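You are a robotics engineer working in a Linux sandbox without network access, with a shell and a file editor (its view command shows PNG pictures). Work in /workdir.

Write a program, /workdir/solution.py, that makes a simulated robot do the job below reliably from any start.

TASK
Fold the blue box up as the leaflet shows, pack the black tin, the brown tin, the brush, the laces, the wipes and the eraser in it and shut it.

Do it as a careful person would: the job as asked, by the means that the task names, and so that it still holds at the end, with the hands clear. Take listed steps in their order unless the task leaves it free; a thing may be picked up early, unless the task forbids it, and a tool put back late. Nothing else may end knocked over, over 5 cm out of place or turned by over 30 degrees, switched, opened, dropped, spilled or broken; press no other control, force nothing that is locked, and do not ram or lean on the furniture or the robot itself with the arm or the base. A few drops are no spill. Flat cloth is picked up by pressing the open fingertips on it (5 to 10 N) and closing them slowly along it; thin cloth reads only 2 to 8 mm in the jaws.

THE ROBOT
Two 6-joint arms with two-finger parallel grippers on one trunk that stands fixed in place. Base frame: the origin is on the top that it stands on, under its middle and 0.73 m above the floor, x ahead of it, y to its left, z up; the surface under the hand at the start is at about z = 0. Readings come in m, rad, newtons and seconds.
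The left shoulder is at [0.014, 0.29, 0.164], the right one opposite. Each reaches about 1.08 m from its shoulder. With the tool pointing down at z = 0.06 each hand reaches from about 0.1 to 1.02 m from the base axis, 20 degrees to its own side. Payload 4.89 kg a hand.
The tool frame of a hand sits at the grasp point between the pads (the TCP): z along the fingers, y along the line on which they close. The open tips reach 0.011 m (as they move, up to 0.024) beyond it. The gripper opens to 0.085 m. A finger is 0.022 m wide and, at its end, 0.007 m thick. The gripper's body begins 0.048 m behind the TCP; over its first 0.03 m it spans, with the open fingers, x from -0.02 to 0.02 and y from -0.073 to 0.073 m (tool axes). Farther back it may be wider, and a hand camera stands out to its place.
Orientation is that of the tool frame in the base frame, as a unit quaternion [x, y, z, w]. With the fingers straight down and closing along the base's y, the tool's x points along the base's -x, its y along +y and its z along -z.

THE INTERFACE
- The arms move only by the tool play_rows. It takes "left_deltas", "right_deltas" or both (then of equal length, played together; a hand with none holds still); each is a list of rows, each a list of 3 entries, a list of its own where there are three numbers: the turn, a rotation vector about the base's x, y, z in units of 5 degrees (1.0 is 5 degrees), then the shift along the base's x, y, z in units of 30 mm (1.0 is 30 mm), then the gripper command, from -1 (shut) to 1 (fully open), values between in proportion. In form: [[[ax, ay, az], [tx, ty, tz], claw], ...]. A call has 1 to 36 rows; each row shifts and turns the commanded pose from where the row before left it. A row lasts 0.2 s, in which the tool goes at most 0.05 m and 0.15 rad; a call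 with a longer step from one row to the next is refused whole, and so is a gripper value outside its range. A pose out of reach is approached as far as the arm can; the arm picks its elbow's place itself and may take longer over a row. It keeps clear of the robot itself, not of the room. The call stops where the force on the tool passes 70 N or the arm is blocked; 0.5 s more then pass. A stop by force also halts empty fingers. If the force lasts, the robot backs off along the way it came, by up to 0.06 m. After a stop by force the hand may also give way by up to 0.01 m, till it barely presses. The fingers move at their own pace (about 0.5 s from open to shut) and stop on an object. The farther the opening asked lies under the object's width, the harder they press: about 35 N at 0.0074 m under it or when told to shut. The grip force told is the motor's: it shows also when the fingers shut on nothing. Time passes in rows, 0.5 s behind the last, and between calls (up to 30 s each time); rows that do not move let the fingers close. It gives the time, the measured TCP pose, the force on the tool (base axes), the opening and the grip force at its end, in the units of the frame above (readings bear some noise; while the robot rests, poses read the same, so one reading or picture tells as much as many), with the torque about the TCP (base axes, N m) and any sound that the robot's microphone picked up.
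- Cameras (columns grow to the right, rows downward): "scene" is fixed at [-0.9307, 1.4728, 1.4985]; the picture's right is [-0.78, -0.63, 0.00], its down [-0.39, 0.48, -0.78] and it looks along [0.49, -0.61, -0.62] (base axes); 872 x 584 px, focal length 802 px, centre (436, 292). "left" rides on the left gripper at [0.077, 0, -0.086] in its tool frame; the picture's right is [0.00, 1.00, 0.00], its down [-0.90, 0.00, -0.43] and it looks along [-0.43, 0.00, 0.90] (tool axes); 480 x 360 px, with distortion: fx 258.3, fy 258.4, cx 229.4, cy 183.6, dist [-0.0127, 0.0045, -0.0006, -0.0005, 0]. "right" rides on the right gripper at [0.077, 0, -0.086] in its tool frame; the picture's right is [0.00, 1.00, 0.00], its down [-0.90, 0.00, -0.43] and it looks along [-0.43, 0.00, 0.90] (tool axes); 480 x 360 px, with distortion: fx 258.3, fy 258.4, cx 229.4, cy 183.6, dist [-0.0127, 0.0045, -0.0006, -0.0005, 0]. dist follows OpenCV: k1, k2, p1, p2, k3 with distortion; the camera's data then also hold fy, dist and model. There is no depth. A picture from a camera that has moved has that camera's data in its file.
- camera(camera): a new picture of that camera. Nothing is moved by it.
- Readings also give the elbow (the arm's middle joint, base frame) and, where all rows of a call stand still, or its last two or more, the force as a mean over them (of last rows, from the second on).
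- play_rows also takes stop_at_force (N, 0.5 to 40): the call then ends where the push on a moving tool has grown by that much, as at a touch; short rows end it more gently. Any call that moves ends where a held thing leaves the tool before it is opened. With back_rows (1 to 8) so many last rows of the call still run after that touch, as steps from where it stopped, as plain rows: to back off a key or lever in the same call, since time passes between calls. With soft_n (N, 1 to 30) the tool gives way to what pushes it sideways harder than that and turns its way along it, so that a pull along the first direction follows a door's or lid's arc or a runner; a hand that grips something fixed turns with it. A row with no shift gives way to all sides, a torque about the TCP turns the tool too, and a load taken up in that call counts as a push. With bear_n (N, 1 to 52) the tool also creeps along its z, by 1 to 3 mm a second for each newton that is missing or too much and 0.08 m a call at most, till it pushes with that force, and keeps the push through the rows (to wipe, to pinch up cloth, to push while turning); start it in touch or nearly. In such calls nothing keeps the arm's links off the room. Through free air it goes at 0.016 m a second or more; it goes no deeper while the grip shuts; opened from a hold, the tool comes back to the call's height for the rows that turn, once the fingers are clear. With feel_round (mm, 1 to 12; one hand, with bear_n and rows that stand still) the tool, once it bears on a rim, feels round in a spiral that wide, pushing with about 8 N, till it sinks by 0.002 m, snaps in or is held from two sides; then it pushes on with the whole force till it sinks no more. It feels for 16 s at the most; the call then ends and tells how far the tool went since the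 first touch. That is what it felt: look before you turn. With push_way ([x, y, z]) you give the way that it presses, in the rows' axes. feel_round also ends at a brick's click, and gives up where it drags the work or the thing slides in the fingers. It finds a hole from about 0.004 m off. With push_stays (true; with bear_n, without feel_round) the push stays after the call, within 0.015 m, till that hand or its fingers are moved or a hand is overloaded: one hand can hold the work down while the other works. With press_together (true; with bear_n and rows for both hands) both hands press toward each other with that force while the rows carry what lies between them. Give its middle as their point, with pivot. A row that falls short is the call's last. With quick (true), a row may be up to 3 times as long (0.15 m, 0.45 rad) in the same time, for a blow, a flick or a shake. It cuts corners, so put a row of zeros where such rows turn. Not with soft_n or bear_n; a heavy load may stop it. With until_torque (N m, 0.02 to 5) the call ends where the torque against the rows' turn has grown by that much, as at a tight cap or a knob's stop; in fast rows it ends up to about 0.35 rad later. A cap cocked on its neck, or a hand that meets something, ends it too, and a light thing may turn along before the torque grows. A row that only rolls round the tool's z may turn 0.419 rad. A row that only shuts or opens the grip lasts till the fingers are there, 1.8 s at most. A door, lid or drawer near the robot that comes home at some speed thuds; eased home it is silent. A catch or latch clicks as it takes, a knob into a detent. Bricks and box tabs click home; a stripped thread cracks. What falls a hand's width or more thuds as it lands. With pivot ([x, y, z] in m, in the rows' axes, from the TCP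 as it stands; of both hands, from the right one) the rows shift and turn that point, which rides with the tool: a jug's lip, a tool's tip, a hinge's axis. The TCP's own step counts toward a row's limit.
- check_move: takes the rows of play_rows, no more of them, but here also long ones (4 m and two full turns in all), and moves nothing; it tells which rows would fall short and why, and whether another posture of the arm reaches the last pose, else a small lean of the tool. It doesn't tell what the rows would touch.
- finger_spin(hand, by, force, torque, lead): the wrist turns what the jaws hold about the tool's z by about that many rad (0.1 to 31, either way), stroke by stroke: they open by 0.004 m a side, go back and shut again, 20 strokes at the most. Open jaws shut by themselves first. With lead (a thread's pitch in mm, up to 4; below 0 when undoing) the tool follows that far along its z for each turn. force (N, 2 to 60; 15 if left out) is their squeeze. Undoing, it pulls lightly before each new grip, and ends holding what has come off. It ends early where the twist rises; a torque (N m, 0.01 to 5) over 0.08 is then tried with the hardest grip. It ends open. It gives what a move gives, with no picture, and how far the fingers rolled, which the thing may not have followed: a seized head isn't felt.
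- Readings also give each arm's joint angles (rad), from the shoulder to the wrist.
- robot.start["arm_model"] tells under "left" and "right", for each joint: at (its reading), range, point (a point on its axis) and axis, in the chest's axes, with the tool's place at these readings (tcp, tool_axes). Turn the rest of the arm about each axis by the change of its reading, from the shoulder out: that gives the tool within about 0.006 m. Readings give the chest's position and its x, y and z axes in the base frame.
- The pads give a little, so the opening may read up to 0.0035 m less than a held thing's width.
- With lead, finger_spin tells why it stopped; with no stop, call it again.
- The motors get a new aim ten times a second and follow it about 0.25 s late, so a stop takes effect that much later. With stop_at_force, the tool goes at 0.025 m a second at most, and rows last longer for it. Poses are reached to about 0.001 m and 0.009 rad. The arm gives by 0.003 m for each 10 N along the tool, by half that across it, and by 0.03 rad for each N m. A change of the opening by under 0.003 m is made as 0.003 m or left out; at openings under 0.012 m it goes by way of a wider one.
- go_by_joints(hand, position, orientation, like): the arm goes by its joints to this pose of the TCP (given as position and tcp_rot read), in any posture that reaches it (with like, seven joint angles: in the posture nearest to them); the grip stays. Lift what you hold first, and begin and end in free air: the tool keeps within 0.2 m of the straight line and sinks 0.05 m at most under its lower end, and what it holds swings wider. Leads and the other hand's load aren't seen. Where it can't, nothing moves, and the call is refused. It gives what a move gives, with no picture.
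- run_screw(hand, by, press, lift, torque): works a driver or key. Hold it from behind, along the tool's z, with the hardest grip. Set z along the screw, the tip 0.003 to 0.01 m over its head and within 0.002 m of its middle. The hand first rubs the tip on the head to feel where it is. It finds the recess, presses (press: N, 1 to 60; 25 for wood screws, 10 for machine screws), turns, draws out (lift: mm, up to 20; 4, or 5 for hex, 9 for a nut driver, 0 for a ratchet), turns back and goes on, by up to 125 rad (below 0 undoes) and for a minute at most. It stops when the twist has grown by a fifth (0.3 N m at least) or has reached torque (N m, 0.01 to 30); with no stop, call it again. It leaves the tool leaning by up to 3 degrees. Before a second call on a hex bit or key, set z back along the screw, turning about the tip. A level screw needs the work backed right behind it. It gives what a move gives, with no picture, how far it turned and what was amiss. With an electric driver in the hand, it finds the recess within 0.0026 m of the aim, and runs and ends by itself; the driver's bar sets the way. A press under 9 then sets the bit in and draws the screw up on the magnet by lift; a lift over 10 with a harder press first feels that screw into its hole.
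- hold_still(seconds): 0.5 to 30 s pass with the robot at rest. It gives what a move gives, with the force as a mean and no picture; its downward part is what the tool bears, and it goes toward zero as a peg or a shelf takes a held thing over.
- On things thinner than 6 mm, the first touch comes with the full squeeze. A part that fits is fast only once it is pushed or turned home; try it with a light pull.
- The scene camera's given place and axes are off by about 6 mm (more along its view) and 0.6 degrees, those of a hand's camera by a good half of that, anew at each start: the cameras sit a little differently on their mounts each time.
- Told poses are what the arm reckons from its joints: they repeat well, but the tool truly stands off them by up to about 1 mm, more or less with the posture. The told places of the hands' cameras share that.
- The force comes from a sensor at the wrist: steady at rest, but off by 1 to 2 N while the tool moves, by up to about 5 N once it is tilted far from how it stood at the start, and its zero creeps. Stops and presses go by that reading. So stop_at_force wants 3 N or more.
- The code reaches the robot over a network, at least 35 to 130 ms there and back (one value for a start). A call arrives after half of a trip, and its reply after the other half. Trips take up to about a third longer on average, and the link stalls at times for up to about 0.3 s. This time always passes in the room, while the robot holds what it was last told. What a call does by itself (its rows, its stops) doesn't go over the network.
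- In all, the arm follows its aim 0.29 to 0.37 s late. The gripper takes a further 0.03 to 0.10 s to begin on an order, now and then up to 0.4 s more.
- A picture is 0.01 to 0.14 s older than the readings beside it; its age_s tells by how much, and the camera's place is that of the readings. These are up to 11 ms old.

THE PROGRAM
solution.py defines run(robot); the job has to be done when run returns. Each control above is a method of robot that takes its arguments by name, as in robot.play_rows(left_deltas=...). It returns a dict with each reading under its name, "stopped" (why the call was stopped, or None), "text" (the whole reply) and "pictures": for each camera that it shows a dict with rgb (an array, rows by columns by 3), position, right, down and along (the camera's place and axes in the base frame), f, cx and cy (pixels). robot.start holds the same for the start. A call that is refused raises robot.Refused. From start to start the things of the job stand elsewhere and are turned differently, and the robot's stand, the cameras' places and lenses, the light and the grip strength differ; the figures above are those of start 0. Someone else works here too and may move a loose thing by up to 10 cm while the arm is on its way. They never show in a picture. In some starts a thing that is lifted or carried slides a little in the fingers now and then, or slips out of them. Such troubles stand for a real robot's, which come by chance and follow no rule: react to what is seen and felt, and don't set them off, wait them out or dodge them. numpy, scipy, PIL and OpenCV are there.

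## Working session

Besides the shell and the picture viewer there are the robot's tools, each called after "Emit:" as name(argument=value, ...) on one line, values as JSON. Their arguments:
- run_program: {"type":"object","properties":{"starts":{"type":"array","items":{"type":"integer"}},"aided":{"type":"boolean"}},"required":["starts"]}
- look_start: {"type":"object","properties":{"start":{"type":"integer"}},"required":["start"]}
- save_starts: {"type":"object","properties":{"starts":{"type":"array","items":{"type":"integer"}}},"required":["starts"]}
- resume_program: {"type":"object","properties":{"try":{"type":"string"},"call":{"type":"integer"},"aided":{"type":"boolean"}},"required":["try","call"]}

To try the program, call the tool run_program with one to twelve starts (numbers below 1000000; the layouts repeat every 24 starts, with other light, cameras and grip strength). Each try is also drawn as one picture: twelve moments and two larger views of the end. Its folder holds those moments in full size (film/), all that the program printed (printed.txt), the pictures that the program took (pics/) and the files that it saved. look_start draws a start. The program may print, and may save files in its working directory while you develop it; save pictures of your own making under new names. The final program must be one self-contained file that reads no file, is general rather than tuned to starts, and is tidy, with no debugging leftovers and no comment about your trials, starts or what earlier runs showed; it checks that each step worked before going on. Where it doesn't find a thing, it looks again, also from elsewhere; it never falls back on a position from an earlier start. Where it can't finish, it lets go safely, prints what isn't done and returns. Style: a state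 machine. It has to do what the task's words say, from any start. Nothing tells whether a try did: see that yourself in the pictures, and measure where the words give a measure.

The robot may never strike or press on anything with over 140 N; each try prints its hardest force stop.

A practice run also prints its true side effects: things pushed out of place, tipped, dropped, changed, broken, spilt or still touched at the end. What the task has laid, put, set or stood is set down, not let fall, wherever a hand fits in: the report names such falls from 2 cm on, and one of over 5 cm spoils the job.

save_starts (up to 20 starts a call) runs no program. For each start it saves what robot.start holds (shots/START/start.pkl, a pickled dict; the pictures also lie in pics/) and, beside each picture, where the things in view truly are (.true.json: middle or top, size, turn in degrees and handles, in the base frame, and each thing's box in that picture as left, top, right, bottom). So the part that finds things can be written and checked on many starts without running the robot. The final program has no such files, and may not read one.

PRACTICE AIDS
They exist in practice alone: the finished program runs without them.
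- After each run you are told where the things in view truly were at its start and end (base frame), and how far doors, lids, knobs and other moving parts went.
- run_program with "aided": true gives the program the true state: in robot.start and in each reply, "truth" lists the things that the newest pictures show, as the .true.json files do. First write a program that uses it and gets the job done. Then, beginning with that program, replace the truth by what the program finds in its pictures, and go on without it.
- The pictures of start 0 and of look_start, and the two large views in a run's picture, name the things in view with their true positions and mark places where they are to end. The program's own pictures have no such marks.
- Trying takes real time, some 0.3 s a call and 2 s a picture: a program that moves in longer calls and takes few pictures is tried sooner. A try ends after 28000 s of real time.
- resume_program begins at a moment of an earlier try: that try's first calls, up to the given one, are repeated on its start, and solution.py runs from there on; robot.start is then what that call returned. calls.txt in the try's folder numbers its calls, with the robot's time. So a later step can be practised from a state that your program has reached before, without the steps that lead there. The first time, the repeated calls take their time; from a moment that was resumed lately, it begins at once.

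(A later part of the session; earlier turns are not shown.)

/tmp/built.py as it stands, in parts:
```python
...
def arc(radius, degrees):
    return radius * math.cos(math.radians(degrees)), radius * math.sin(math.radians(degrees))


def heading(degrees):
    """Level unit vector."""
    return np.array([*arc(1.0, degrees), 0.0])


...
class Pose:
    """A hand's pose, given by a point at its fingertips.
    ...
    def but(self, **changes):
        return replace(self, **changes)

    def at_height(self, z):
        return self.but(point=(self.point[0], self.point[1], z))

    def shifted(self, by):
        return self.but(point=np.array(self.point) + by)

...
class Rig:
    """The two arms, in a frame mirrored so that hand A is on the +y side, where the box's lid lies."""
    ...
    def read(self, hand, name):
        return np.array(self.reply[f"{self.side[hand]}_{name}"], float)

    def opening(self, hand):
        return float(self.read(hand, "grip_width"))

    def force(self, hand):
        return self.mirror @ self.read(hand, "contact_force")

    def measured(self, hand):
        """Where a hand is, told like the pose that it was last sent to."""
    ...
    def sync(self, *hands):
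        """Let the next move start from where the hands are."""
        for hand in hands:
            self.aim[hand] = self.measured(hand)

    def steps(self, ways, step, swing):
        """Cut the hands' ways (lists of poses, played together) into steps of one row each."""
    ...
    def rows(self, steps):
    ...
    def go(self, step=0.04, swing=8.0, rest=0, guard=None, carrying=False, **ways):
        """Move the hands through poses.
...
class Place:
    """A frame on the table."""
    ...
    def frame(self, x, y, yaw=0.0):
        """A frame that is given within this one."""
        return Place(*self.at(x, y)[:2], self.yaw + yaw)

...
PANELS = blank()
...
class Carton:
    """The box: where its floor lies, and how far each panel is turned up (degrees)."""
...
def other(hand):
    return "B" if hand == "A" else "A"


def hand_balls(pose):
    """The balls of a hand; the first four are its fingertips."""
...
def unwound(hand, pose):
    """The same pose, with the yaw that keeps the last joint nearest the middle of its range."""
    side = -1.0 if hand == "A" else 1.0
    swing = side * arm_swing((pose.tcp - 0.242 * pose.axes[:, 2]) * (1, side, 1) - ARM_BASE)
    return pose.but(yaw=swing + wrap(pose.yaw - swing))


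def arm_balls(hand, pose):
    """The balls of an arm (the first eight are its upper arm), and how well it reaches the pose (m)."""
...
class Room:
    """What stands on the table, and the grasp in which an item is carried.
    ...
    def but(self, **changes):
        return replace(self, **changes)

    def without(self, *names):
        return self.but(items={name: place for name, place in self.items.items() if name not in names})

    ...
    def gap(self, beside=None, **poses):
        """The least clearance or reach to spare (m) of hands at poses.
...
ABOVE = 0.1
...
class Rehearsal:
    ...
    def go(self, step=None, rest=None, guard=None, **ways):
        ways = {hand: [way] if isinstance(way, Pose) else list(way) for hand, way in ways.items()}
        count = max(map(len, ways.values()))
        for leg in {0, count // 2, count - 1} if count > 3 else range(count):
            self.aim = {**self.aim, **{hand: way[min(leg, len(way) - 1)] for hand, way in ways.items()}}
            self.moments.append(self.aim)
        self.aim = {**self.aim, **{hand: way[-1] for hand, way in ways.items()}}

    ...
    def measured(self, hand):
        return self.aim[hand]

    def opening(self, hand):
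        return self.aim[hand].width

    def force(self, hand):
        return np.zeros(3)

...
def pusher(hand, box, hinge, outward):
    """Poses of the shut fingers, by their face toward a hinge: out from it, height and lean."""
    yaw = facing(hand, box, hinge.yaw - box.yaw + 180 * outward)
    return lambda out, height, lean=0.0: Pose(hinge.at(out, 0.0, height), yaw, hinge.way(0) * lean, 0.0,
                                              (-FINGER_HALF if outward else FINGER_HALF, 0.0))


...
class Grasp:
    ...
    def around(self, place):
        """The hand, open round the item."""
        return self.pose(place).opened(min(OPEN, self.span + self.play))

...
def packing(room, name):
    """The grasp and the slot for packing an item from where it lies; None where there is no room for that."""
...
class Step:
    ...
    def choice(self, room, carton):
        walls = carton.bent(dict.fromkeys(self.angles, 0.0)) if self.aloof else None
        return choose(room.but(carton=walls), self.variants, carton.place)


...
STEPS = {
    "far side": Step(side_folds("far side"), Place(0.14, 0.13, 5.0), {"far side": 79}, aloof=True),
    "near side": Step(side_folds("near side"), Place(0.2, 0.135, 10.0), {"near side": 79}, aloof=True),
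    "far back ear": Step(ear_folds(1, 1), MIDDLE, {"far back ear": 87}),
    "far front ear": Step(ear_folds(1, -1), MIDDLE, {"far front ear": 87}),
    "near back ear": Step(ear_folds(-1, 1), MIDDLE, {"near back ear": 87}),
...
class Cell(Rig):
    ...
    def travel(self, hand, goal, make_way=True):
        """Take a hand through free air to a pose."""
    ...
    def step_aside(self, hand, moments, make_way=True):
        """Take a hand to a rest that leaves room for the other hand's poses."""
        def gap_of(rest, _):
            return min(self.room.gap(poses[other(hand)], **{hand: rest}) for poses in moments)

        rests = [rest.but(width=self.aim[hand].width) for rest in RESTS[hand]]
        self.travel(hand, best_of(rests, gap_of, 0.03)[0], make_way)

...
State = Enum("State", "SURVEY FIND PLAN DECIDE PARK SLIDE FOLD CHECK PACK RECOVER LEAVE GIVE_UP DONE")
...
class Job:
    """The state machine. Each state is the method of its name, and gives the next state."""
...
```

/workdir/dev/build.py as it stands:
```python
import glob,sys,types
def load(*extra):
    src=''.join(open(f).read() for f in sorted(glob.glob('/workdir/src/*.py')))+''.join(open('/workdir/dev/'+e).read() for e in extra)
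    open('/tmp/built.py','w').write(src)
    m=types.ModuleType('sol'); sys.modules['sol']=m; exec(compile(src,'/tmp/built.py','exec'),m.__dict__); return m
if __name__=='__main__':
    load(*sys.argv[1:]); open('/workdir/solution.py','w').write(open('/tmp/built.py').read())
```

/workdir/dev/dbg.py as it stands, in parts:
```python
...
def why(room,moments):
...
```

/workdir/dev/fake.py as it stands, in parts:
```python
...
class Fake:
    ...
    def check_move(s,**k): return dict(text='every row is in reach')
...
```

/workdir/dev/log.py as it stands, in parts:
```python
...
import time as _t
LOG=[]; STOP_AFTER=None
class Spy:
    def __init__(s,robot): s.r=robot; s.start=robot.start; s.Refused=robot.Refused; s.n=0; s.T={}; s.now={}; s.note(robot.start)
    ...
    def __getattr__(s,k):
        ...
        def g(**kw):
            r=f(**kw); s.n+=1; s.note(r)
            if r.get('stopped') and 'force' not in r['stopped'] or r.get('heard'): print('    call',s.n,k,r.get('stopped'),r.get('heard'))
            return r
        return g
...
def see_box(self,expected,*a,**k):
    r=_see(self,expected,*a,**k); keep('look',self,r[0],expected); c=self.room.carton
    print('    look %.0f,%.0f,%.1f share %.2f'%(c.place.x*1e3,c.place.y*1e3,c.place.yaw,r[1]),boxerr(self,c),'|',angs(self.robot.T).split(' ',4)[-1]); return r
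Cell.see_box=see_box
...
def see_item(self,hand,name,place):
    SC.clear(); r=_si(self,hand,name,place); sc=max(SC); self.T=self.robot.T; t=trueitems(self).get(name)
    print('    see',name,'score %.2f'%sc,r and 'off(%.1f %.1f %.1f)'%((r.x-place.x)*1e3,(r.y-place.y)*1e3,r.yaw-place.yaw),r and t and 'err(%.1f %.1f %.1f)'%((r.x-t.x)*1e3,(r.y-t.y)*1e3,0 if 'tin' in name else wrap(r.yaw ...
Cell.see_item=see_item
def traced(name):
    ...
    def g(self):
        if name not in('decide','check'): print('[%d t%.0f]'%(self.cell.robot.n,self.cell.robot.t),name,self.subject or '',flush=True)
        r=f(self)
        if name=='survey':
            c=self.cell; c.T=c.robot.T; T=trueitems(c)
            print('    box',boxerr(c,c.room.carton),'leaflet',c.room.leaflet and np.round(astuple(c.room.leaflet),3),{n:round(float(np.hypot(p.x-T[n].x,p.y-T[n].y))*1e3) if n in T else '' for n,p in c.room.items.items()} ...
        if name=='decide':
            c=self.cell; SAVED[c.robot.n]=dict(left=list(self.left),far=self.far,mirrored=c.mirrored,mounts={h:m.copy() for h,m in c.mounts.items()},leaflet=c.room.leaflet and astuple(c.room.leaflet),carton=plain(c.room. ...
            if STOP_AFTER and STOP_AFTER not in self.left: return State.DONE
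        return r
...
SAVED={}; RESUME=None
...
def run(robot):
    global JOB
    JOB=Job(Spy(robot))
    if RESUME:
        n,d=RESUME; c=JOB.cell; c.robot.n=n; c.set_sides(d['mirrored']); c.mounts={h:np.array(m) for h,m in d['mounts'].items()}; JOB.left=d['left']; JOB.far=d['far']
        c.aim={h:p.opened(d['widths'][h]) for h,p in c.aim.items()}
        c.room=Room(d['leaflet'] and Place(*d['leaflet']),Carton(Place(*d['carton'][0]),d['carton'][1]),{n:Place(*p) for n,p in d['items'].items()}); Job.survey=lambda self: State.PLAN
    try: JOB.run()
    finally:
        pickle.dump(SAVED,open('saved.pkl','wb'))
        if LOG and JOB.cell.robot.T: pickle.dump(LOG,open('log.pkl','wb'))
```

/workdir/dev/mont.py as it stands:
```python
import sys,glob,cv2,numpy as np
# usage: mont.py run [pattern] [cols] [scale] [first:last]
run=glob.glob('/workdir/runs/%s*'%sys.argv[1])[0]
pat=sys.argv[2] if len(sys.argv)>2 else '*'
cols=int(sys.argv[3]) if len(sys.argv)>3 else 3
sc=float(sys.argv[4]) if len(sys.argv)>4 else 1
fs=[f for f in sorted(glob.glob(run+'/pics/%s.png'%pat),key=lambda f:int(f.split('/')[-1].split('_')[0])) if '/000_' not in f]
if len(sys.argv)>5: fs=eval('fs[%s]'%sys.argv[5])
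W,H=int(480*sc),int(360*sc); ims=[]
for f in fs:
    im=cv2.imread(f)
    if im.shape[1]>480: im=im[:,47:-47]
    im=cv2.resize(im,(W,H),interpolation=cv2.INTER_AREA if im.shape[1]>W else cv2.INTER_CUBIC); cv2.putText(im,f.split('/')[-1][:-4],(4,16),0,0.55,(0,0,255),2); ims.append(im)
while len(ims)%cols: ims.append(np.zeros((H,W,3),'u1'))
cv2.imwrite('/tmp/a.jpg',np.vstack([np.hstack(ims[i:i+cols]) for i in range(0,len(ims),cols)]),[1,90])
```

```bash
cd /workdir && python - <<'EOF'
s=open('dev/log.py').read()
s=s.replace("LOG=[]; STOP_AFTER=None\n","""import sys as _sys, builtins as _b
LOG=[]; STOP_AFTER=None; TRACE=[]
def tr(*a,**k): TRACE.append(' '.join(map(str,a)))
def print(*a,**k): tr(*a); _b.print(*[str(x)[:150] for x in a])
""")
s=s.replace("""            if r.get('stopped') and 'force' not in r['stopped'] or r.get('heard'): print('    call',s.n,k,r.get('stopped'),r.get('heard'))
""","""            if k in('play_rows','hold_still'):
                fr=_sys._getframe(1); ch=[]
                while fr and len(ch)<2:
                    if fr.f_code.co_name not in('go','wait','grip','bear','g'): ch.append('%s:%d'%(fr.f_code.co_name,fr.f_lineno))
                    fr=fr.f_back
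                c=JOB.cell; old=c.reply; c.reply=r; o=[]; part=_sys._getframe(1).f_locals.get('part')
                for h in 'AB':
                    mv=part and h in part[-1]
                    if mv or np.linalg.norm(c.force(h))>4:
                        keep_=c.aim[h]
                        if mv: c.aim[h]=part[-1][h]
                        a=c.aim[h]; m=c.measured(h); c.aim[h]=keep_
                        o.append('%s%s(%.0f %.0f %.1f y%.0f l%.0f w%.0f) d(%.1f %.1f %.1f) F(%.0f %.0f %.0f) w%.1f'%(h,'' if mv else '*',*np.array(a.point)*1e3,a.yaw,np.linalg.norm(a.lean),a.width*1e3,*(m.point-a.point)*1e3,*c.force(h),c.opening(h)*1e3))
                c.reply=old
                tr('  ',s.n,ch[0],len(part) if part else '',*o,r.get('heard') or '')
                if r.get('stopped') or 'reach' in r['text']: tr('      !',' / '.join(l for l in r['text'].split('\\n') if ':' not in l[:22] or 'reach' in l or 'stop' in l)[:330])
            if k=='check_move' and 'fall short' in r['text']: tr('      ?',s.n,r['text'][:260])
""")
s=s.replace("print('    look","tr('    look").replace("print('    see","tr('    see").replace("print('[%d","tr('[%d").replace("print('    box","tr('    box")
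s=s.replace("        pickle.dump(SAVED,open('saved.pkl','wb'))","        pickle.dump(SAVED,open('saved.pkl','wb')); open('trace.txt','w').write('\\n'.join(TRACE))")
open('dev/log.py','w').write(s)
EOF
cat > dev/x3.py <<'EOF'
# table touch statistics, or early picks
_fold=Job.fold
def fold(self):
    c=self.cell; room=c.room
    w,g=STEPS[self.subject].choice(room,room.carton); k=w.keywords; box=room.carton.place; hand=k['hand']; panel=PANELS[k['crease'].panel]
    at=pusher(hand,box,box.frame(*panel.hinge,panel.out).frame(0.0,k['along']),k['outward']); st=k['crease'].length+.008
    c.step_aside(other(hand),[{hand:at(st,0,-3)}]); c.travel(hand,at(st,ABOVE,-3))
    for name,z,kw in (('fast',-.002,dict(step=.005,rest=1)),('fast3',-.003,dict(step=.005,rest=1)),('slow',-.002,dict(step=.001,rest=1)),('guard',-.003,dict(step=.001,guard=4))):
        res=[]
        for i in range(8):
            c.go(**{hand:at(st,.008 if 'fast' in name else .004,-3)}); c.sync(hand); e=''
            try: c.go(**{hand:at(st,z,-3)},**kw)
            except Bump as b: e='!' if '70 N' in str(b) else 'b'
            res.append('%.1f/%.0f%s'%(c.measured(hand).point[2]*1e3,c.force(hand)[2],e))
        print(name,*res)
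    c.go(**{hand:at(st,ABOVE,-3)})
    return State.DONE
Job.fold=fold
TRIES=2
EOF
python dev/build.py dbg.py log.py x3.py; python dev/mont.py 062_start1 '*' 4 0.7 '[i for i,f in enumerate(fs)][0]:0' 2>/dev/null; ls runs/062_start1/pics | tr '\n' ' ' | cut -c1-1500
```

```text
000_left.json 000_left.png 000_right.json 000_right.png 000_scene.json 000_scene.png 003_left.json 003_left.png 004_right.json 004_right.png 005_right.json 005_right.png 007_left.json 007_left.png 013_right.json 013_right.png 019_left.json 019_left.png 025_right.json 025_right.png 031_left.json 031_left.png 035_left.json 035_left.png 039_left.json 039_left.png 044_left.json 044_left.png 056_left.json 056_left.png 060_left.json 060_left.png 072_left.json 072_left.png 079_left.json 079_left.png 080_right.json 080_right.png 103_right.json 103_right.png 109_left.json 109_left.png 115_left.json 115_left.png 116_right.json 116_right.png 131_right.json 131_right.png 137_left.json 137_left.png 143_left.json 143_left.png 146_left.json 146_left.png 149_left.json 149_left.png 152_left.json 152_left.png 156_left.json 156_left.png 162_right.json 162_right.png 163_left.json 163_left.png 184_right.json 184_right.png 190_left.json 190_left.png 195_left.json 195_left.png 207_right.json 207_right.png 212_left.json 212_left.png 218_left.json 218_left.png 219_right.json 219_right.png 234_right.json 234_right.png 239_left.json 239_left.png 245_left.json 245_left.png 246_right.json 246_right.png 261_right.json 261_right.png 266_left.json 266_left.png 272_right.json 272_right.png 273_left.json 273_left.png 288_right.json 288_right.png 293_left.json 293_left.png 299_left.json 299_left.png 300_right.json 300_right.png 315_right.json 315_right.png 320_left.json 320_left.png 325_left.json 325_left.png 
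```

Emit:
run_program(starts=[1,6,12,21], aided=true)

```text
start 1: the program ran to its end; ended at 193 s after 125 calls; force stops 0; side effects: none; picture: runs/063_start1/film.png
truly, at the start (base frame, m): blue box middle [0.233, -0.122, 0.002], turned -172.0 degrees; black tin middle [0.279, 0.171, 0.011], turned -30.0 degrees; blue box inside top [0.233, -0.124, 0.003], turned -172.0 degrees; brown tin middle [0.19, 0.247, 0.011], turned 170.0 degrees; brush middle [0.269, 0.328, 0.012], turned 156.0 degrees; laces middle [0.019, 0.128, 0.009], turned 82.0 degrees; wipes middle [0.153, 0.163, 0.01], turned -164.0 degrees; eraser middle [0.381, 0.14, 0.009], turned -50.0 degrees; blue box left front ear middle [0.349, 0.007, 0.002], turned to -0.0 degrees (shut 90.0, open 0.0); blue box left side middle [0.365, -0.104, 0.002], turned to 0.0 degrees (shut 90.0, open 0.0); blue box left back ear middle [0.38, -0.216, 0.002], turned to 0.0 degrees (shut 90.0, open 0.0); blue box front wall middle [0.218, -0.01, 0.002], turned to -0.0 degrees (shut 90.0, open 0.0); blue box wall top middle [0.214, 0.02, 0.002], turned to -0.0 degrees (shut 90.0, open 0.0); blue box inner wall middle [0.21, 0.049, 0.002], turned to -0.0 degrees (shut 90.0, open 0.0); blue box back wall middle [0.248, -0.234, 0.002], turned to -0.0 degrees (shut 90.0, open 0.0)
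truly, at the end (base frame, m): blue box middle [0.233, -0.122, 0.002], turned -172.0 degrees; black tin middle [0.365, 0.405, 0.011], turned -30.0 degrees; blue box inside top [0.233, -0.124, 0.003], turned -172.0 degrees; brown tin middle [0.19, 0.247, 0.011], turned 170.0 degrees; brush middle [0.269, 0.328, 0.012], turned 156.0 degrees; laces middle [0.019, 0.128, 0.009], turned 82.0 degrees; wipes middle [0.365, 0.495, 0.01], turned 180.0 degrees; eraser middle [0.381, 0.14, 0.009], turned -50.0 degrees; blue box left side middle [0.365, -0.104, 0.002], turned to 0.0 degrees (shut 90.0, open 0.0); blue box left front ear middle [0.349, 0.007, 0.002], turned to -0.0 degrees (shut 90.0, open 0.0); blue box left back ear middle [0.38, -0.216, 0.002], turned to 0.0 degrees (shut 90.0, open 0.0); blue box front wall middle [0.218, -0.01, 0.002], turned to -0.0 degrees (shut 90.0, open 0.0); blue box back wall middle [0.248, -0.234, 0.002], turned to -0.0 degrees (shut 90.0, open 0.0); blue box wall top middle [0.214, 0.02, 0.002], turned to -0.0 degrees (shut 90.0, open 0.0); blue box left lid wing middle [0.384, -0.328, 0.002], turned to 0.0 degrees (shut 90.0, open 0.0); blue box lid middle [0.262, -0.341, 0.002], turned to 0.0 degrees (shut 90.0, open 0.0)
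truly, parts that move: blue box left front ear turns from 90 (shut) to 0 (open) degrees: -0 at the start, -0 to -0 on the way, -0 at the end; blue box left side turns from 90 (shut) to 0 (open) degrees: 0 at the start, 0 to 0 on the way, 0 at the end; blue box left back ear turns from 90 (shut) to 0 (open) degrees: 0 at the start, 0 to 0 on the way, 0 at the end; blue box front wall turns from 90 (shut) to 0 (open) degrees: -0 at the start, -0 to -0 on the way, -0 at the end; blue box wall top turns from 90 (shut) to 0 (open) degrees: -0 at the start, -0 to -0 on the way, -0 at the end; blue box inner wall turns from 90 (shut) to 0 (open) degrees: -0 at the start, -0 to -0 on the way, -0 at the end; blue box back wall turns from 90 (shut) to 0 (open) degrees: -0 at the start, -0 to -0 on the way, -0 at the end; blue box left lid wing turns from 90 (shut) to 0 (open) degrees: 0 at the start, 0 to 0 on the way, 0 at the end
fast -0.4/5 -0.4/6 -0.4/6 -0.4/6 -0.4/5 -0.5/4 -0.5/5 -0.4/5
fast3 -0.4/8 -0.4/6 -0.2/7 -0.4/7 -0.4/9 -0.3/9 -0.3/7 -0.4/6
slow -0.3/2 -0.5/5 -0.3/6 -0.4/3 -0.4/7 -0.3/2 -0.4/6 -0.6/3
guard -0.3/1b -0.4/2b -0.3/1b -0.3/2b -0.3/1b -0.4/1b -0.4/1b -0.2/0b

start 6: the program ran to its end; ended at 148 s after 80 calls; force stops 0; side effects: none; picture: runs/063_start6/film.png
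truly, at the start (base frame, m): blue box middle [0.156, 0.175, 0.002], turned -1.0 degrees; black tin middle [0.035, -0.136, 0.011], turned -90.0 degrees; brown tin middle [0.24, -0.32, 0.011], turned -28.0 degrees; brush middle [0.126, -0.299, 0.012], turned -20.0 degrees; laces middle [0.365, -0.105, 0.009], turned -35.0 degrees; wipes middle [0.175, -0.162, 0.01], turned -161.0 degrees; eraser middle [0.269, -0.21, 0.009], turned 75.0 degrees; leaflet middle [0.434, 0.273, 0.133], turned -85.0 degrees; blue box right side middle [0.289, 0.172, 0.002], turned to 0.0 degrees (shut 90.0, open 0.0); leaflet middle [0.644, -0.88, 0.133], turned -90.0 degrees
truly, at the end (base frame, m): blue box middle [0.156, 0.175, 0.002], turned -1.0 degrees; blue box inside top [0.156, 0.177, 0.003], turned -1.0 degrees; brown tin middle [0.24, -0.32, 0.011], turned -28.0 degrees; brush middle [0.126, -0.299, 0.012], turned -20.0 degrees; wipes middle [0.175, -0.162, 0.01], turned -161.0 degrees; leaflet middle [0.434, 0.273, 0.133], turned -85.0 degrees; blue box right back ear middle [0.291, 0.284, 0.002], turned to 0.0 degrees (shut 90.0, open 0.0); blue box right lid wing middle [0.284, 0.397, 0.002], turned to 0.0 degrees (shut 90.0, open 0.0); blue box back wall middle [0.159, 0.288, 0.002], turned to -0.0 degrees (shut 90.0, open 0.0); blue box lid middle [0.161, 0.396, 0.002], turned to 0.0 degrees (shut 90.0, open 0.0); blue box right side middle [0.289, 0.172, 0.002], turned to 0.0 degrees (shut 90.0, open 0.0); blue box inner wall middle [0.152, 0.002, 0.002], turned to -0.0 degrees (shut 90.0, open 0.0); blue box lid flap middle [0.163, 0.5, 0.002], turned to 0.0 degrees (shut 90.0, open 0.0); blue box wall top middle [0.153, 0.032, 0.002], turned to -0.0 degrees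 (shut 90.0, open 0.0); blue box left back ear middle [0.026, 0.29, 0.002], turned to 0.0 degrees (shut 90.0, open 0.0); blue box left lid wing middle [0.039, 0.402, 0.002], turned to 0.0 degrees (shut 90.0, open 0.0)
truly, parts that move: blue box right side turns from 90 (shut) to 0 (open) degrees: 0 at the start, 0 to 0 on the way, 0 at the end; blue box right back ear turns from 90 (shut) to 0 (open) degrees: 0 at the start, 0 to 0 on the way, 0 at the end; blue box right front ear turns from 90 (shut) to 0 (open) degrees: -0 at the start, -0 to -0 on the way, -0 at the end; blue box inner wall turns from 90 (shut) to 0 (open) degrees: -0 at the start, -0 to -0 on the way, -0 at the end; blue box wall top turns from 90 (shut) to 0 (open) degrees: -0 at the start, -0 to -0 on the way, -0 at the end; blue box front wall turns from 90 (shut) to 0 (open) degrees: -0 at the start, -0 to -0 on the way, -0 at the end; blue box left side turns from 90 (shut) to 0 (open) degrees: 0 at the start, 0 to 0 on the way, 0 at the end; blue box left front ear turns from 90 (shut) to 0 (open) degrees: -0 at the start, -0 to -0 on the way, -0 at the end
park (brush): the brush has moved
park (brush): a pose was out of reach
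Not done: far side, near side, far back ear, far front ear, near back ear, near front ear, inner wall, front wall, tabs, far wing, near wing, flap, black tin, b

start 12: the program ran to its end; ended at 178 s after 98 calls; force stops 0; side effects: none; picture: runs/063_start12/film.png
truly, at the start (base frame, m): blue box middle [0.153, 0.222, 0.002], turned 10.0 degrees; black tin middle [0.191, -0.249, 0.011], turned 104.0 degrees; blue box inside top [0.152, 0.224, 0.003], turned 10.0 degrees; brown tin middle [0.222, -0.036, 0.011], turned 23.0 degrees; brush middle [0.395, -0.119, 0.012], turned -66.0 degrees; laces middle [0.094, -0.055, 0.009], turned -126.0 degrees; wipes middle [0.321, -0.014, 0.01], turned -115.0 degrees; leaflet middle [0.573, 0.177, 0.133], turned -73.0 degrees; finished boot middle [0.637, -0.41, 0.045], turned -82.0 degrees; blue box right back ear middle [0.264, 0.356, 0.002], turned to 0.0 degrees (shut 90.0, open 0.0); blue box right lid wing middle [0.235, 0.465, 0.002], turned to 0.0 degrees (shut 90.0, open 0.0); blue box front wall middle [0.172, 0.111, 0.002], turned to -0.0 degrees (shut 90.0, open 0.0); blue box back wall middle [0.133, 0.334, 0.002], turned to -0.0 degrees (shut 90.0, open 0.0); blue box wall top middle [0.177, 0.081, 0.002], turned to -0.0 degrees (shut 90.0, open 0.0)
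truly, at the end (base frame, m): blue box middle [0.153, 0.222, 0.002], turned 10.0 degrees; black tin middle [0.191, -0.249, 0.011], turned 104.0 degrees; blue box inside top [0.152, 0.224, 0.003], turned 10.0 degrees; brown tin middle [0.365, -0.405, 0.011], turned 23.0 degrees; laces middle [0.09, -0.05, 0.009], turned -128.0 degrees; eraser middle [0.181, -0.148, 0.009], turned -83.0 degrees; blue box inner wall middle [0.182, 0.052, 0.002], turned to -0.0 degrees (shut 90.0, open 0.0); blue box left front ear middle [0.041, 0.089, 0.002], turned to -0.0 degrees (shut 90.0, open 0.0); blue box wall top middle [0.177, 0.081, 0.002], turned to -0.0 degrees (shut 90.0, open 0.0); blue box front wall middle [0.172, 0.111, 0.002], turned to -0.0 degrees (shut 90.0, open 0.0); blue box right back ear middle [0.264, 0.356, 0.002], turned to 0.0 degrees (shut 90.0, open 0.0); blue box right side middle [0.284, 0.245, 0.002], turned to 0.0 degrees (shut 90.0, open 0.0); blue box back wall middle [0.133, 0.334, 0.002], turned to -0.0 degrees (shut 90.0, open 0.0); blue box right lid wing middle [0.235, 0.465, 0.002], turned to 0.0 degrees (shut 90.0, open 0.0); blue box right front ear middle [0.303, 0.134, 0.002], turned to -0.0 degrees (shut 90.0, open 0.0); blue box left side middle [0.021, 0.199, 0.002], turned to 0.0 degrees (shut 90.0, open 0.0)
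truly, parts that move: blue box right back ear turns from 90 (shut) to 0 (open) degrees: 0 at the start, 0 to 0 on the way, 0 at the end; blue box right lid wing turns from 90 (shut) to 0 (open) degrees: 0 at the start, 0 to 0 on the way, 0 at the end; blue box front wall turns from 90 (shut) to 0 (open) degrees: -0 at the start, -0 to -0 on the way, -0 at the end; blue box back wall turns from 90 (shut) to 0 (open) degrees: -0 at the start, -0 to -0 on the way, -0 at the end; blue box wall top turns from 90 (shut) to 0 (open) degrees: -0 at the start, -0 to -0 on the way, -0 at the end; blue box right front ear turns from 90 (shut) to 0 (open) degrees: -0 at the start, -0 to -0 on the way, -0 at the end; blue box right side turns from 90 (shut) to 0 (open) degrees: 0 at the start, 0 to 0 on the way, 0 at the end; blue box inner wall turns from 90 (shut) to 0 (open) degrees: -0 at the start, -0 to -0 on the way, -0 at the end
park (laces): the laces is not in the fingers
park (laces): the laces is not in the fingers
Not done: far side, near side, far back ear, far front ear, near back ear, near front ear, inner wall, front wall, tabs, far wing, near wing, flap, black tin, b

start 21: the program ran to its end; ended at 243 s after 149 calls; force stops 0; side effects: none; picture: runs/063_start21/film.png
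truly, at the start (base frame, m): blue box middle [0.162, -0.181, 0.002], turned 180.0 degrees; black tin middle [0.205, 0.118, 0.011], turned 99.0 degrees; blue box inside top [0.162, -0.183, 0.003], turned 180.0 degrees; brown tin middle [-0.003, 0.111, 0.011], turned 39.0 degrees; brush middle [0.087, 0.097, 0.012], turned 89.0 degrees; laces middle [0.203, 0.328, 0.009], turned -27.0 degrees; wipes middle [-0.006, 0.265, 0.01], turned -140.0 degrees; eraser middle [0.165, 0.243, 0.009], turned -23.0 degrees; blue box left front ear middle [0.295, -0.069, 0.002], turned to -0.0 degrees (shut 90.0, open 0.0); blue box left side middle [0.295, -0.182, 0.002], turned to 0.0 degrees (shut 90.0, open 0.0); blue box inner wall middle [0.162, -0.009, 0.002], turned to -0.0 degrees (shut 90.0, open 0.0); blue box wall top middle [0.162, -0.038, 0.002], turned to -0.0 degrees (shut 90.0, open 0.0); blue box front wall middle [0.162, -0.068, 0.002], turned to -0.0 degrees (shut 90.0, open 0.0)
truly, at the end (base frame, m): blue box middle [0.162, -0.181, 0.002], turned 180.0 degrees; blue box inside top [0.162, -0.183, 0.003], turned 180.0 degrees; brown tin middle [-0.003, 0.111, 0.011], turned 39.0 degrees; wipes middle [-0.006, 0.265, 0.01], turned -140.0 degrees; eraser middle [0.165, 0.243, 0.009], turned -23.0 degrees; blue box left side middle [0.295, -0.182, 0.002], turned to 0.0 degrees (shut 90.0, open 0.0); blue box left front ear middle [0.295, -0.069, 0.002], turned to -0.0 degrees (shut 90.0, open 0.0); blue box left back ear middle [0.294, -0.294, 0.002], turned to 0.0 degrees (shut 90.0, open 0.0); blue box front wall middle [0.162, -0.068, 0.002], turned to -0.0 degrees (shut 90.0, open 0.0); blue box wall top middle [0.162, -0.038, 0.002], turned to -0.0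 degrees (shut 90.0, open 0.0); blue box inner wall middle [0.162, -0.009, 0.002], turned to -0.0 degrees (shut 90.0, open 0.0); blue box back wall middle [0.161, -0.294, 0.002], turned to -0.0 degrees (shut 90.0, open 0.0); blue box left lid wing middle [0.284, -0.406, 0.002], turned to 0.0 degrees (shut 90.0, open 0.0); blue box lid middle [0.161, -0.402, 0.002], turned to 0.0 degrees (shut 90.0, open 0.0); blue box right side middle [0.029, -0.181, 0.002], turned to 0.0 degrees (shut 90.0, open 0.0); blue box right front ear middle [0.029, -0.068, 0.002], turned to -0.0 degrees (shut 90.0, open 0.0)
truly, parts that move: blue box left front ear turns from 90 (shut) to 0 (open) degrees: -0 at the start, -0 to -0 on the way, -0 at the end; blue box left side turns from 90 (shut) to 0 (open) degrees: 0 at the start, 0 to 0 on the way, 0 at the end; blue box inner wall turns from 90 (shut) to 0 (open) degrees: -0 at the start, -0 to -0 on the way, -0 at the end; blue box wall top turns from 90 (shut) to 0 (open) degrees: -0 at the start, -0 to -0 on the way, -0 at the end; blue box front wall turns from 90 (shut) to 0 (open) degrees: -0 at the start, -0 to -0 on the way, -0 at the end; blue box left back ear turns from 90 (shut) to 0 (open) degrees: 0 at the start, 0 to 0 on the way, 0 at the end; blue box right side turns from 90 (shut) to 0 (open) degrees: 0 at the start, 0 to 0 on the way, 0 at the end; blue box right front ear turns from 90 (shut) to 0 (open) degrees: -0 at the start, -0 to -0 on the way, -0 at the end
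park (brush): the brush is not where it was set down
fast -0.1/5 -0.2/4 -0.3/4 -0.1/3 -0.2/4 -0.1/5 -0.1/6 -0.2/4
fast3 -0.2/5 -0.2/8 -0.1/6 -0.2/7 -0.1/7 -0.2/6 -0.1/6 -0.0/7
slow -0.0/3 -0.2/3 -0.1/3 -0.2/5 -0.2/3 -0.4/5 -0.0/4 -0.1/2
guard -0.1/0b -0.2/0b -0.1/-0b 0.0/0b -0.0/0b -0.1/0b -0.1/-0b -0.2/0b
```

```bash
cd /workdir; for s in 6 12; do echo == $s; grep -A9 -E "see (brush|laces)" runs/063_start$s/trace.txt | cut -c1-420 | head -42 | grep -v "travel\|look "; done; echo == 21; grep -B12 -A3 "not where" runs/063_start21/trace.txt | cut -c1-200
```

```text
== 6
    see brush score 0.42 off(20.0 -7.5 1.0) err(16.8 -6.4 0.8)
park (brush): the brush has moved
[46 t94] recover brush
   47 let_go_all:1861  
   48 let_go_all:1869 6 B(181 -298 140.0 y160 l36 w48) d(0.0 0.7 -0.3) F(0 -1 -0) w47.7 
--
    see brush score 0.47 off(1.6 1.2 -0.6) err(-2.0 2.7 -0.8)
   77 take:1813 2 B(142 -293 40.6 y-21 l47 w48) d(0.3 -0.5 -0.8) F(0 -1 0) w48.3 
   78 take:1815 6 B(120 -294 19.9 y-21 l47 w48) d(2.3 0.2 2.0) F(0 -0 0) w48.3 
      ! right hand out of reach, approached as far as the arm can: row 6 (row 6: the arm would meet the robot's body; short by 0.003 m and 0.0 rad) / right joints allow a turn about the tool's z of: [2.618, 0.0]
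park (brush): a pose was out of reach
[78 t144] give_up brush
Not done: far side, near side, far back ear, far front ear, near back ear, near front ear, inner wall, front wall, tabs, far wing, near wing, flap, black tin, brown tin, brush, laces, wipes, eraser, lid
   79 let_go_all:1861  
   80 let_go_all:1869 10 B(144 -292 140.0 y-21 l46 w48) d(-0.0 0.2 -27.2) F(-0 -1 0) w48.3 
      ! right hand out of reach, approached as far as the arm can: row 9 (row 9: the arm would meet the robot's body; short by 0.013 m and 0.0 rad) / right joints allow a turn about the tool's z of: [0.0, -0.524]
== 12
    see brush score 0.46 off(0.6 -0.6 -0.5) err(-0.6 -1.1 -1.0)
   47 take:1813 2 B(394 -120 44.6 y-67 l0 w56) d(-0.1 -1.0 -0.3) F(0 -0 1) w57.6 
   48 take:1815 6 B(394 -120 14.6 y-67 l0 w56) d(0.1 0.8 0.2) F(0 -0 1) w57.6 
   49 take:1816 3 B(394 -120 10.3 y-67 l0 w20) d(0.2 0.7 0.1) F(0 -0 1) w31.9 
   50 take:1819 2 B(394 -120 50.3 y-67 l0 w20) d(-0.1 0.7 0.4) F(-0 -0 -0) w31.9 
   53 put:1830 8 B(365 -330 10.3 y-0 l0 w20) d(0.8 0.5 1.0) F(-0 -0 0) w31.9 
   54 put:1833 3 B(365 -330 11.5 y-0 l0 w37) d(0.7 0.5 1.0) F(-0 -0 0) w36.7 
   55 put:1835 5 B(365 -330 86.5 y-0 l0 w37) d(0.7 0.5 0.3) F(-0 -0 0) w36.7 
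    see brush score 0.48 off(1.0 0.0 -0.6) err(0.0 -1.0 -0.6)
[56 t99] park far side
    see laces score 0.70 off(0.2 -0.4 -0.6) err(-0.3 -1.1 -0.6)
   60 take:1813 2 B(100 -66 42.4 y-127 l23 w46) d(-0.1 0.6 -0.5) F(0 -0 0) w46.1 
   61 take:1815 6 B(95 -55 14.9 y-127 l23 w46) d(-0.0 -0.5 0.3) F(-0 0 0) w46.1 
   62 take:1816 3 B(95 -55 12.7 y-127 l23 w18) d(0.7 -0.2 3.5) F(1 -2 10) w21.1 
park (laces): the laces is not in the fingers
[62 t110] recover laces
   63 let_go_all:1861  B*(95 -55 12.7 y-127 l23 w18) d(0.8 -0.0 3.4) F(1 -2 9) w20.9 
   64 let_go_all:1866 3 B(96 -55 16.8 y-126 l24 w33) d(-0.0 -0.0 1.0) F(0 0 -0) w33.1 
   65 let_go_all:1869 9 B(100 -66 140.0 y-126 l24 w33) d(-0.9 -0.6 -3.2) F(0 0 -0) w33.1 
--
    see laces score 0.70 off(1.0 -1.0 0.2) err(0.4 -1.2 -0.7)
   93 take:1813 2 B(97 -64 42.4 y-128 l23 w46) d(0.9 -0.4 -0.9) F(0 0 0) w46.1 
   94 take:1815 6 B(93 -53 14.9 y-128 l23 w46) d(0.6 -0.8 0.6) F(0 0 0) w46.1 
   95 take:1816 3 B(92 -52 12.7 y-128 l23 w18) d(0.9 -0.2 2.6) F(-0 -1 7) w22.8 
park (laces): the laces is not in the fingers
[95 t171] give_up laces
Not done: far side, near side, far back ear, far front ear, near back ear, near front ear, inner wall, front wall, tabs, far wing, near wing, flap, black tin, brown tin, brush, laces, wipes, eraser, lid
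   96 let_go_all:1861  B*(92 -52 12.7 y-128 l23 w18) d(0.9 -0.0 2.7) F(-0 0 7) w22.3 
   97 let_go_all:1866 3 B(93 -52 16.2 y-127 l24 w34) d(0.4 -0.2 2.4) F(0 1 -0) w34.8 
   98 let_go_all:1869 9 B(98 -63 140.0 y-127 l24 w34) d(-1.5 0.1 -2.2) F(-0 0 -0) w34.8 
== 21
[45 t85] park far side
   47 travel:1696 16 B(87 -110 88.0 y-91 l12 w56) d(-0.3 -0.5 0.5) F(-0 -0 -1) w57.1 
    see brush score 0.48 off(-0.7 -1.0 1.8) err(-0.2 0.4 0.2)
   49 take:1813 2 B(87 -102 44.0 y-89 l12 w56) d(0.1 -0.5 0.2) F(-1 -0 0) w57.1 
   50 take:1815 7 B(87 -96 14.7 y-89 l12 w56) d(0.8 0.1 0.4) F(-0 -0 0) w57.1 
   51 take:1816 3 B(87 -95 10.5 y-89 l12 w20) d(0.8 0.0 0.5) F(-0 0 1) w32.0 
   52 take:1819 2 B(87 -95 50.5 y-89 l12 w20) d(0.4 -0.1 -0.1) F(-0 -0 -1) w32.0 
   54 travel:1696 16 B(305 -403 50.5 y-90 l12 w20) d(-0.0 0.5 -0.5) F(-1 -0 -1) w32.0 
   55 put:1830 8 B(305 -403 10.5 y-90 l12 w20) d(0.6 -0.4 0.9) F(-0 -0 -0) w32.0 
   56 put:1833 3 B(305 -403 11.7 y-90 l12 w37) d(0.5 -0.3 0.6) F(-0 -0 -0) w36.7 
   57 put:1835 5 B(305 -403 86.7 y-90 l12 w37) d(0.7 -0.2 0.8) F(-0 -0 -0) w36.7 
    see brush score 0.33 None None
park (brush): the brush is not where it was set down
[58 t106] recover brush
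   59 let_go_all:1861  
   60 let_go_all:1869 4 B(306 -410 140.0 y-90 l12 w37) d(-0.2 -0.4 0.5) F(-0 -0 -0) w36.7 
```

```bash
cd /workdir && grep -h "^      ?" runs/063*/trace.txt | cut -c1-330 | head -5; cat > /tmp/t7.py <<'EOF'
import sys,pickle; sys.path.insert(0,'/workdir/dev')
import build,numpy as np
S=build.load('dbg.py')
def state(run,n):
    d=pickle.load(open('/workdir/runs/%s/saved.pkl'%run,'rb'))[n]
    return S.Room(d['leaflet'] and S.Place(*d['leaflet']),S.Carton(S.Place(*d['carton'][0]),d['carton'][1]),{k:S.Place(*p) for k,p in d['items'].items()}),d
for run,n,name in (('062_start2',615,'brown tin'),('062_start21',695,'wipes')):
    room,d=state(run,n); g,slot=S.packing(room,name); p=g.around(room.items[name])
    print(name,room.items[name],g.twist,g.lean,g.cant,g.play,p.yaw,S.why(room.without(name),[{'B':p}]))
    f=S.hand_balls(p); a,_=S.arm_balls('B',p); D=np.linalg.norm(f[:,None,:3]-a[None,:8,:3],axis=2)-f[:,None,3]-a[None,:8,3]; print(np.unravel_index(D.argmin(),D.shape),D.min())
    D=np.linalg.norm(a[16:,None,:3]-a[None,:8,:3],axis=2)-a[16:,None,3]-a[None,:8,3]; print('wrist',np.unravel_index(D.argmin(),D.shape),D.min())
EOF
python /tmp/t7.py; python - <<'EOF'
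import pickle
s=pickle.load(open('/workdir/shots/0/start.pkl','rb')); import json; print(json.dumps(s['arm_model']['right'])[:1200])
EOF
```

```text
brown tin Place(x=np.float64(0.2311000000000002), y=np.float64(-0.3352000000000136), yaw=np.float64(0.0)) 0 12 0 0.024 1.0658141036401503e-14 (0.0086, 'B', 'reach', 0, 1)
(np.int64(17), np.int64(0)) 0.009616485481126646
wrist (np.int64(1), np.int64(1)) 0.04431560494044521
wipes Place(x=np.float64(-0.006799999999999923), y=np.float64(-0.26430000000000536), yaw=np.float64(-40.199999999999996)) 270 -24 0 0.024 229.8 (0.0081, 'B', 'reach', 0, 1)
(np.int64(18), np.int64(0)) 0.02416132636534052
wrist (np.int64(1), np.int64(1)) 0.04382379959444061
{"at": [0.03735, -0.122, 0.0, 1.8202, 1.69838, 1.57027, 0.03735], "range": [[-2.96706, 2.96706], [-1.65806, 1.95477], [0.0, 0.0], [0.03491, 2.86234], [-1.15192, 4.76475], [-2.96706, 2.96706], [-3.05433, 3.05433]], "point": [[0.06, -0.42, 0.0], [0.0548, -0.2821, 0.0], [0.0548, -0.2821, 0.0], [0.008, -0.4149, 0.4219], [0.3966, -0.4004, 0.3721], [0.3919, -0.2735, 0.3721], [0.4918, -0.2697, 0.2721]], "axis": [[0.0, 0.0, 1.0], [-0.0373, 0.9993, 0.0], [0.0, 0.0, 0.0], [-0.0373, 0.9993, 0.0], [0.0373, -0.9993, 0.0], [-0.9993, -0.0373, -0.0002], [0.0002, 0.0005, -1.0]], "slides": [false, false, false, false, false, false, false], "tcp": [0.4918, -0.2697, 0.1301], "tool_axes": [[-1.0, 0.0, -0.0002], [0.0, 1.0, 0.0005], [0.0002, 0.0005, -1.0]]}
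```

```bash
cd /workdir && cat > dev/x4.py <<'EOF'
def run(robot):
    import time
    c=Rig(robot); rng=np.random.default_rng(int(abs(robot.start['right_position'][0])*1e4)); out=[]
    c.go(A=c.aim['A'].at_height(.38),B=c.aim['B'].at_height(.38)); c.go(A=Pose((.3,.4,.38),-45.),B=Pose((.33,-.3,.38),45.,width=.05),rest=1); c.sync('A','B'); room=Room()
    while len(out)<700:
        r,a=rng.uniform(.1,.42),rng.uniform(-50,125); z=rng.choice([.012,.012,.04,.09,.14]); lean=rng.choice([0,12,24,34,45])*heading(rng.uniform(0,360))
        p=unwound('B',Pose((.06+arc(r,a)[0],-.42+arc(r,a)[1],z),rng.uniform(0,360),lean,float(rng.choice([0,.05,.075]))))
        g=room.gap(B=p)
        if not -.012<g<.03 or p.point[0]<-.02: continue
        up=p.but(point=(.06+arc(.36,min(a,60))[0],-.42+arc(.36,min(a,60))[1],.2))
        st=c.steps({'B':[up,p.shifted(.5*(np.array(up.point)-p.point)),p]},.3,90.)
        try: t=robot.check_move(**c.rows(st))['text']
        except robot.Refused as e: t='REFUSED '+str(e)
        out.append((tuple(p.point),p.yaw,tuple(p.lean),p.width,len(st),t))
    pickle.dump(out,open('reach.pkl','wb'))
EOF
python dev/build.py dbg.py x4.py
```

```text
(no output)
```

Emit:
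run_program(starts=[9])

```text
start 9: the program ran to its end; ended at 97 s after 702 calls; force stops 0; side effects: none; picture: runs/064_start9/film.png
truly, at the start (base frame, m): blue box middle [0.104, 0.196, 0.002], turned -17.0 degrees; black tin middle [0.115, -0.241, 0.011], turned -121.0 degrees; brown tin middle [0.369, -0.205, 0.011], turned -139.0 degrees; brush middle [0.162, -0.128, 0.012], turned 14.0 degrees; laces middle [0.238, -0.05, 0.009], turned 141.0 degrees; eraser middle [0.255, -0.207, 0.009], turned 85.0 degrees; finished boot middle [0.637, -0.36, 0.045], turned -82.0 degrees; leaflet middle [0.502, 0.264, 0.133], turned -92.0 degrees; leaflet middle [0.644, -0.78, 0.133], turned -90.0 degrees
truly, at the end (base frame, m): blue box middle [0.104, 0.196, 0.002], turned -17.0 degrees; black tin middle [0.115, -0.241, 0.011], turned -121.0 degrees; blue box inside top [0.104, 0.197, 0.003], turned -17.0 degrees; brown tin middle [0.369, -0.205, 0.011], turned -139.0 degrees; brush middle [0.162, -0.128, 0.012], turned 14.0 degrees; laces middle [0.238, -0.05, 0.009], turned 141.0 degrees; wipes middle [0.36, -0.056, 0.01], turned -73.0 degrees; eraser middle [0.255, -0.207, 0.009], turned 85.0 degrees; leaflet middle [0.502, 0.264, 0.133], turned -92.0 degrees; blue box right lid wing middle [0.285, 0.376, 0.002], turned to 0.0 degrees (shut 90.0, open 0.0); blue box lid middle [0.167, 0.408, 0.002], turned to 0.0 degrees (shut 90.0, open 0.0); blue box right back ear middle [0.263, 0.266, 0.002], turned to 0.0 degrees (shut 90.0, open 0.0); blue box lid flap middle [0.196, 0.507, 0.002], turned to 0.0 degrees (shut 90.0, open 0.0); blue box back wall middle [0.136, 0.304, 0.002], turned to -0.0 degrees (shut 90.0, open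 0.0)
truly, parts that move: blue box right lid wing turns from 90 (shut) to 0 (open) degrees: 0 at the start, 0 to 0 on the way, 0 at the end; blue box lid turns from 90 (shut) to 0 (open) degrees: 0 at the start, 0 to 0 on the way, 0 at the end; blue box right back ear turns from 90 (shut) to 0 (open) degrees: 0 at the start, 0 to 0 on the way, 0 at the end; blue box lid flap turns from 90 (shut) to 0 (open) degrees: 0 at the start, 0 to 0 on the way, 0 at the end; blue box back wall turns from 90 (shut) to 0 (open) degrees: -0 at the start, -0 to -0 on the way, -0 at the end
```

```bash
cd /workdir && cat > /tmp/t8.py <<'EOF'
import sys,pickle,re,collections; sys.path.insert(0,'/workdir/dev')
import build,numpy as np
S=build.load('dbg.py')
D=pickle.load(open('/workdir/runs/064_start9/reach.pkl','rb'))
print(len(D),collections.Counter(re.sub(r'[-\d.]+','#',t)[:150] for *_,t in D).most_common(6))
print([t for *_,t in D if 'fall short' in t][3][:700])
room=S.Room(); rows=[]
for pt,yaw,lean,w,n,t in D:
    p=S.Pose(pt,yaw,lean,w); rows.append((room.gap(B=p),'fall short' in t,S.why(room,[{'B':p}])[2]))
for lo in np.arange(-.012,.03,.004):
    r=[x for x in rows if lo<=x[0]<lo+.004]; print('%.3f'%lo,len(r),sum(x[1] for x in r),dict(collections.Counter(re.sub(r'\d','',x[2]) for x in r if x[1])))
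EOF
python /tmp/t8.py
```

```text
700 [('every row is in reach', 480), ("right hand would fall short: row # (row #: the arm would meet the robot's body; short by # m and # rad; no clear posture reaches the last pose from he", 157), ('right hand would fall short: row #, #, # (row #: joint # at its end (# is at the shoulder); short by # m and # rad; another posture of the arm reaches', 18), ('right hand would fall short: row #, #, # (row #: joint # at its end (# is at the shoulder); short by # m and # rad; no clear posture reaches the last ', 13), ('right hand would fall short: row #, # (row #: joint # at its end (# is at the shoulder); short by # m and # rad; another posture of the arm reaches th', 11), ('right hand would fall short: row # (row #: joint # at its end (# is at the shoulder); short by # m and # rad; another posture of the arm reaches the l', 8)]
right hand would fall short: row 3, 4 (row 3: joint 6 at its end (1 is at the shoulder); short by 0.017 m and 0.192 rad; another posture of the arm reaches the last pose)
-0.012 43 36 {'reach': 25, 'robot': 7, 'own arm': 4}
-0.008 43 40 {'reach': 26, 'own arm': 9, 'robot': 5}
-0.004 59 40 {'reach': 25, 'robot': 4, 'own arm': 11}
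0.000 82 35 {'reach': 24, 'own arm': 3, 'robot': 7, 'table': 1}
0.004 75 22 {'robot': 3, 'reach': 11, 'own arm': 7, 'table': 1}
0.008 64 15 {'own arm': 8, 'robot': 3, 'reach': 4}
0.012 66 11 {'reach': 5, 'own arm': 4, 'robot': 2}
0.016 88 10 {'table': 6, 'robot': 1, 'reach': 2, 'own arm': 1}
0.020 68 7 {'reach': 2, 'robot': 3, 'own arm': 2}
0.024 79 3 {'reach': 1, 'own arm': 2}
0.028 33 1 {'reach': 1}
```

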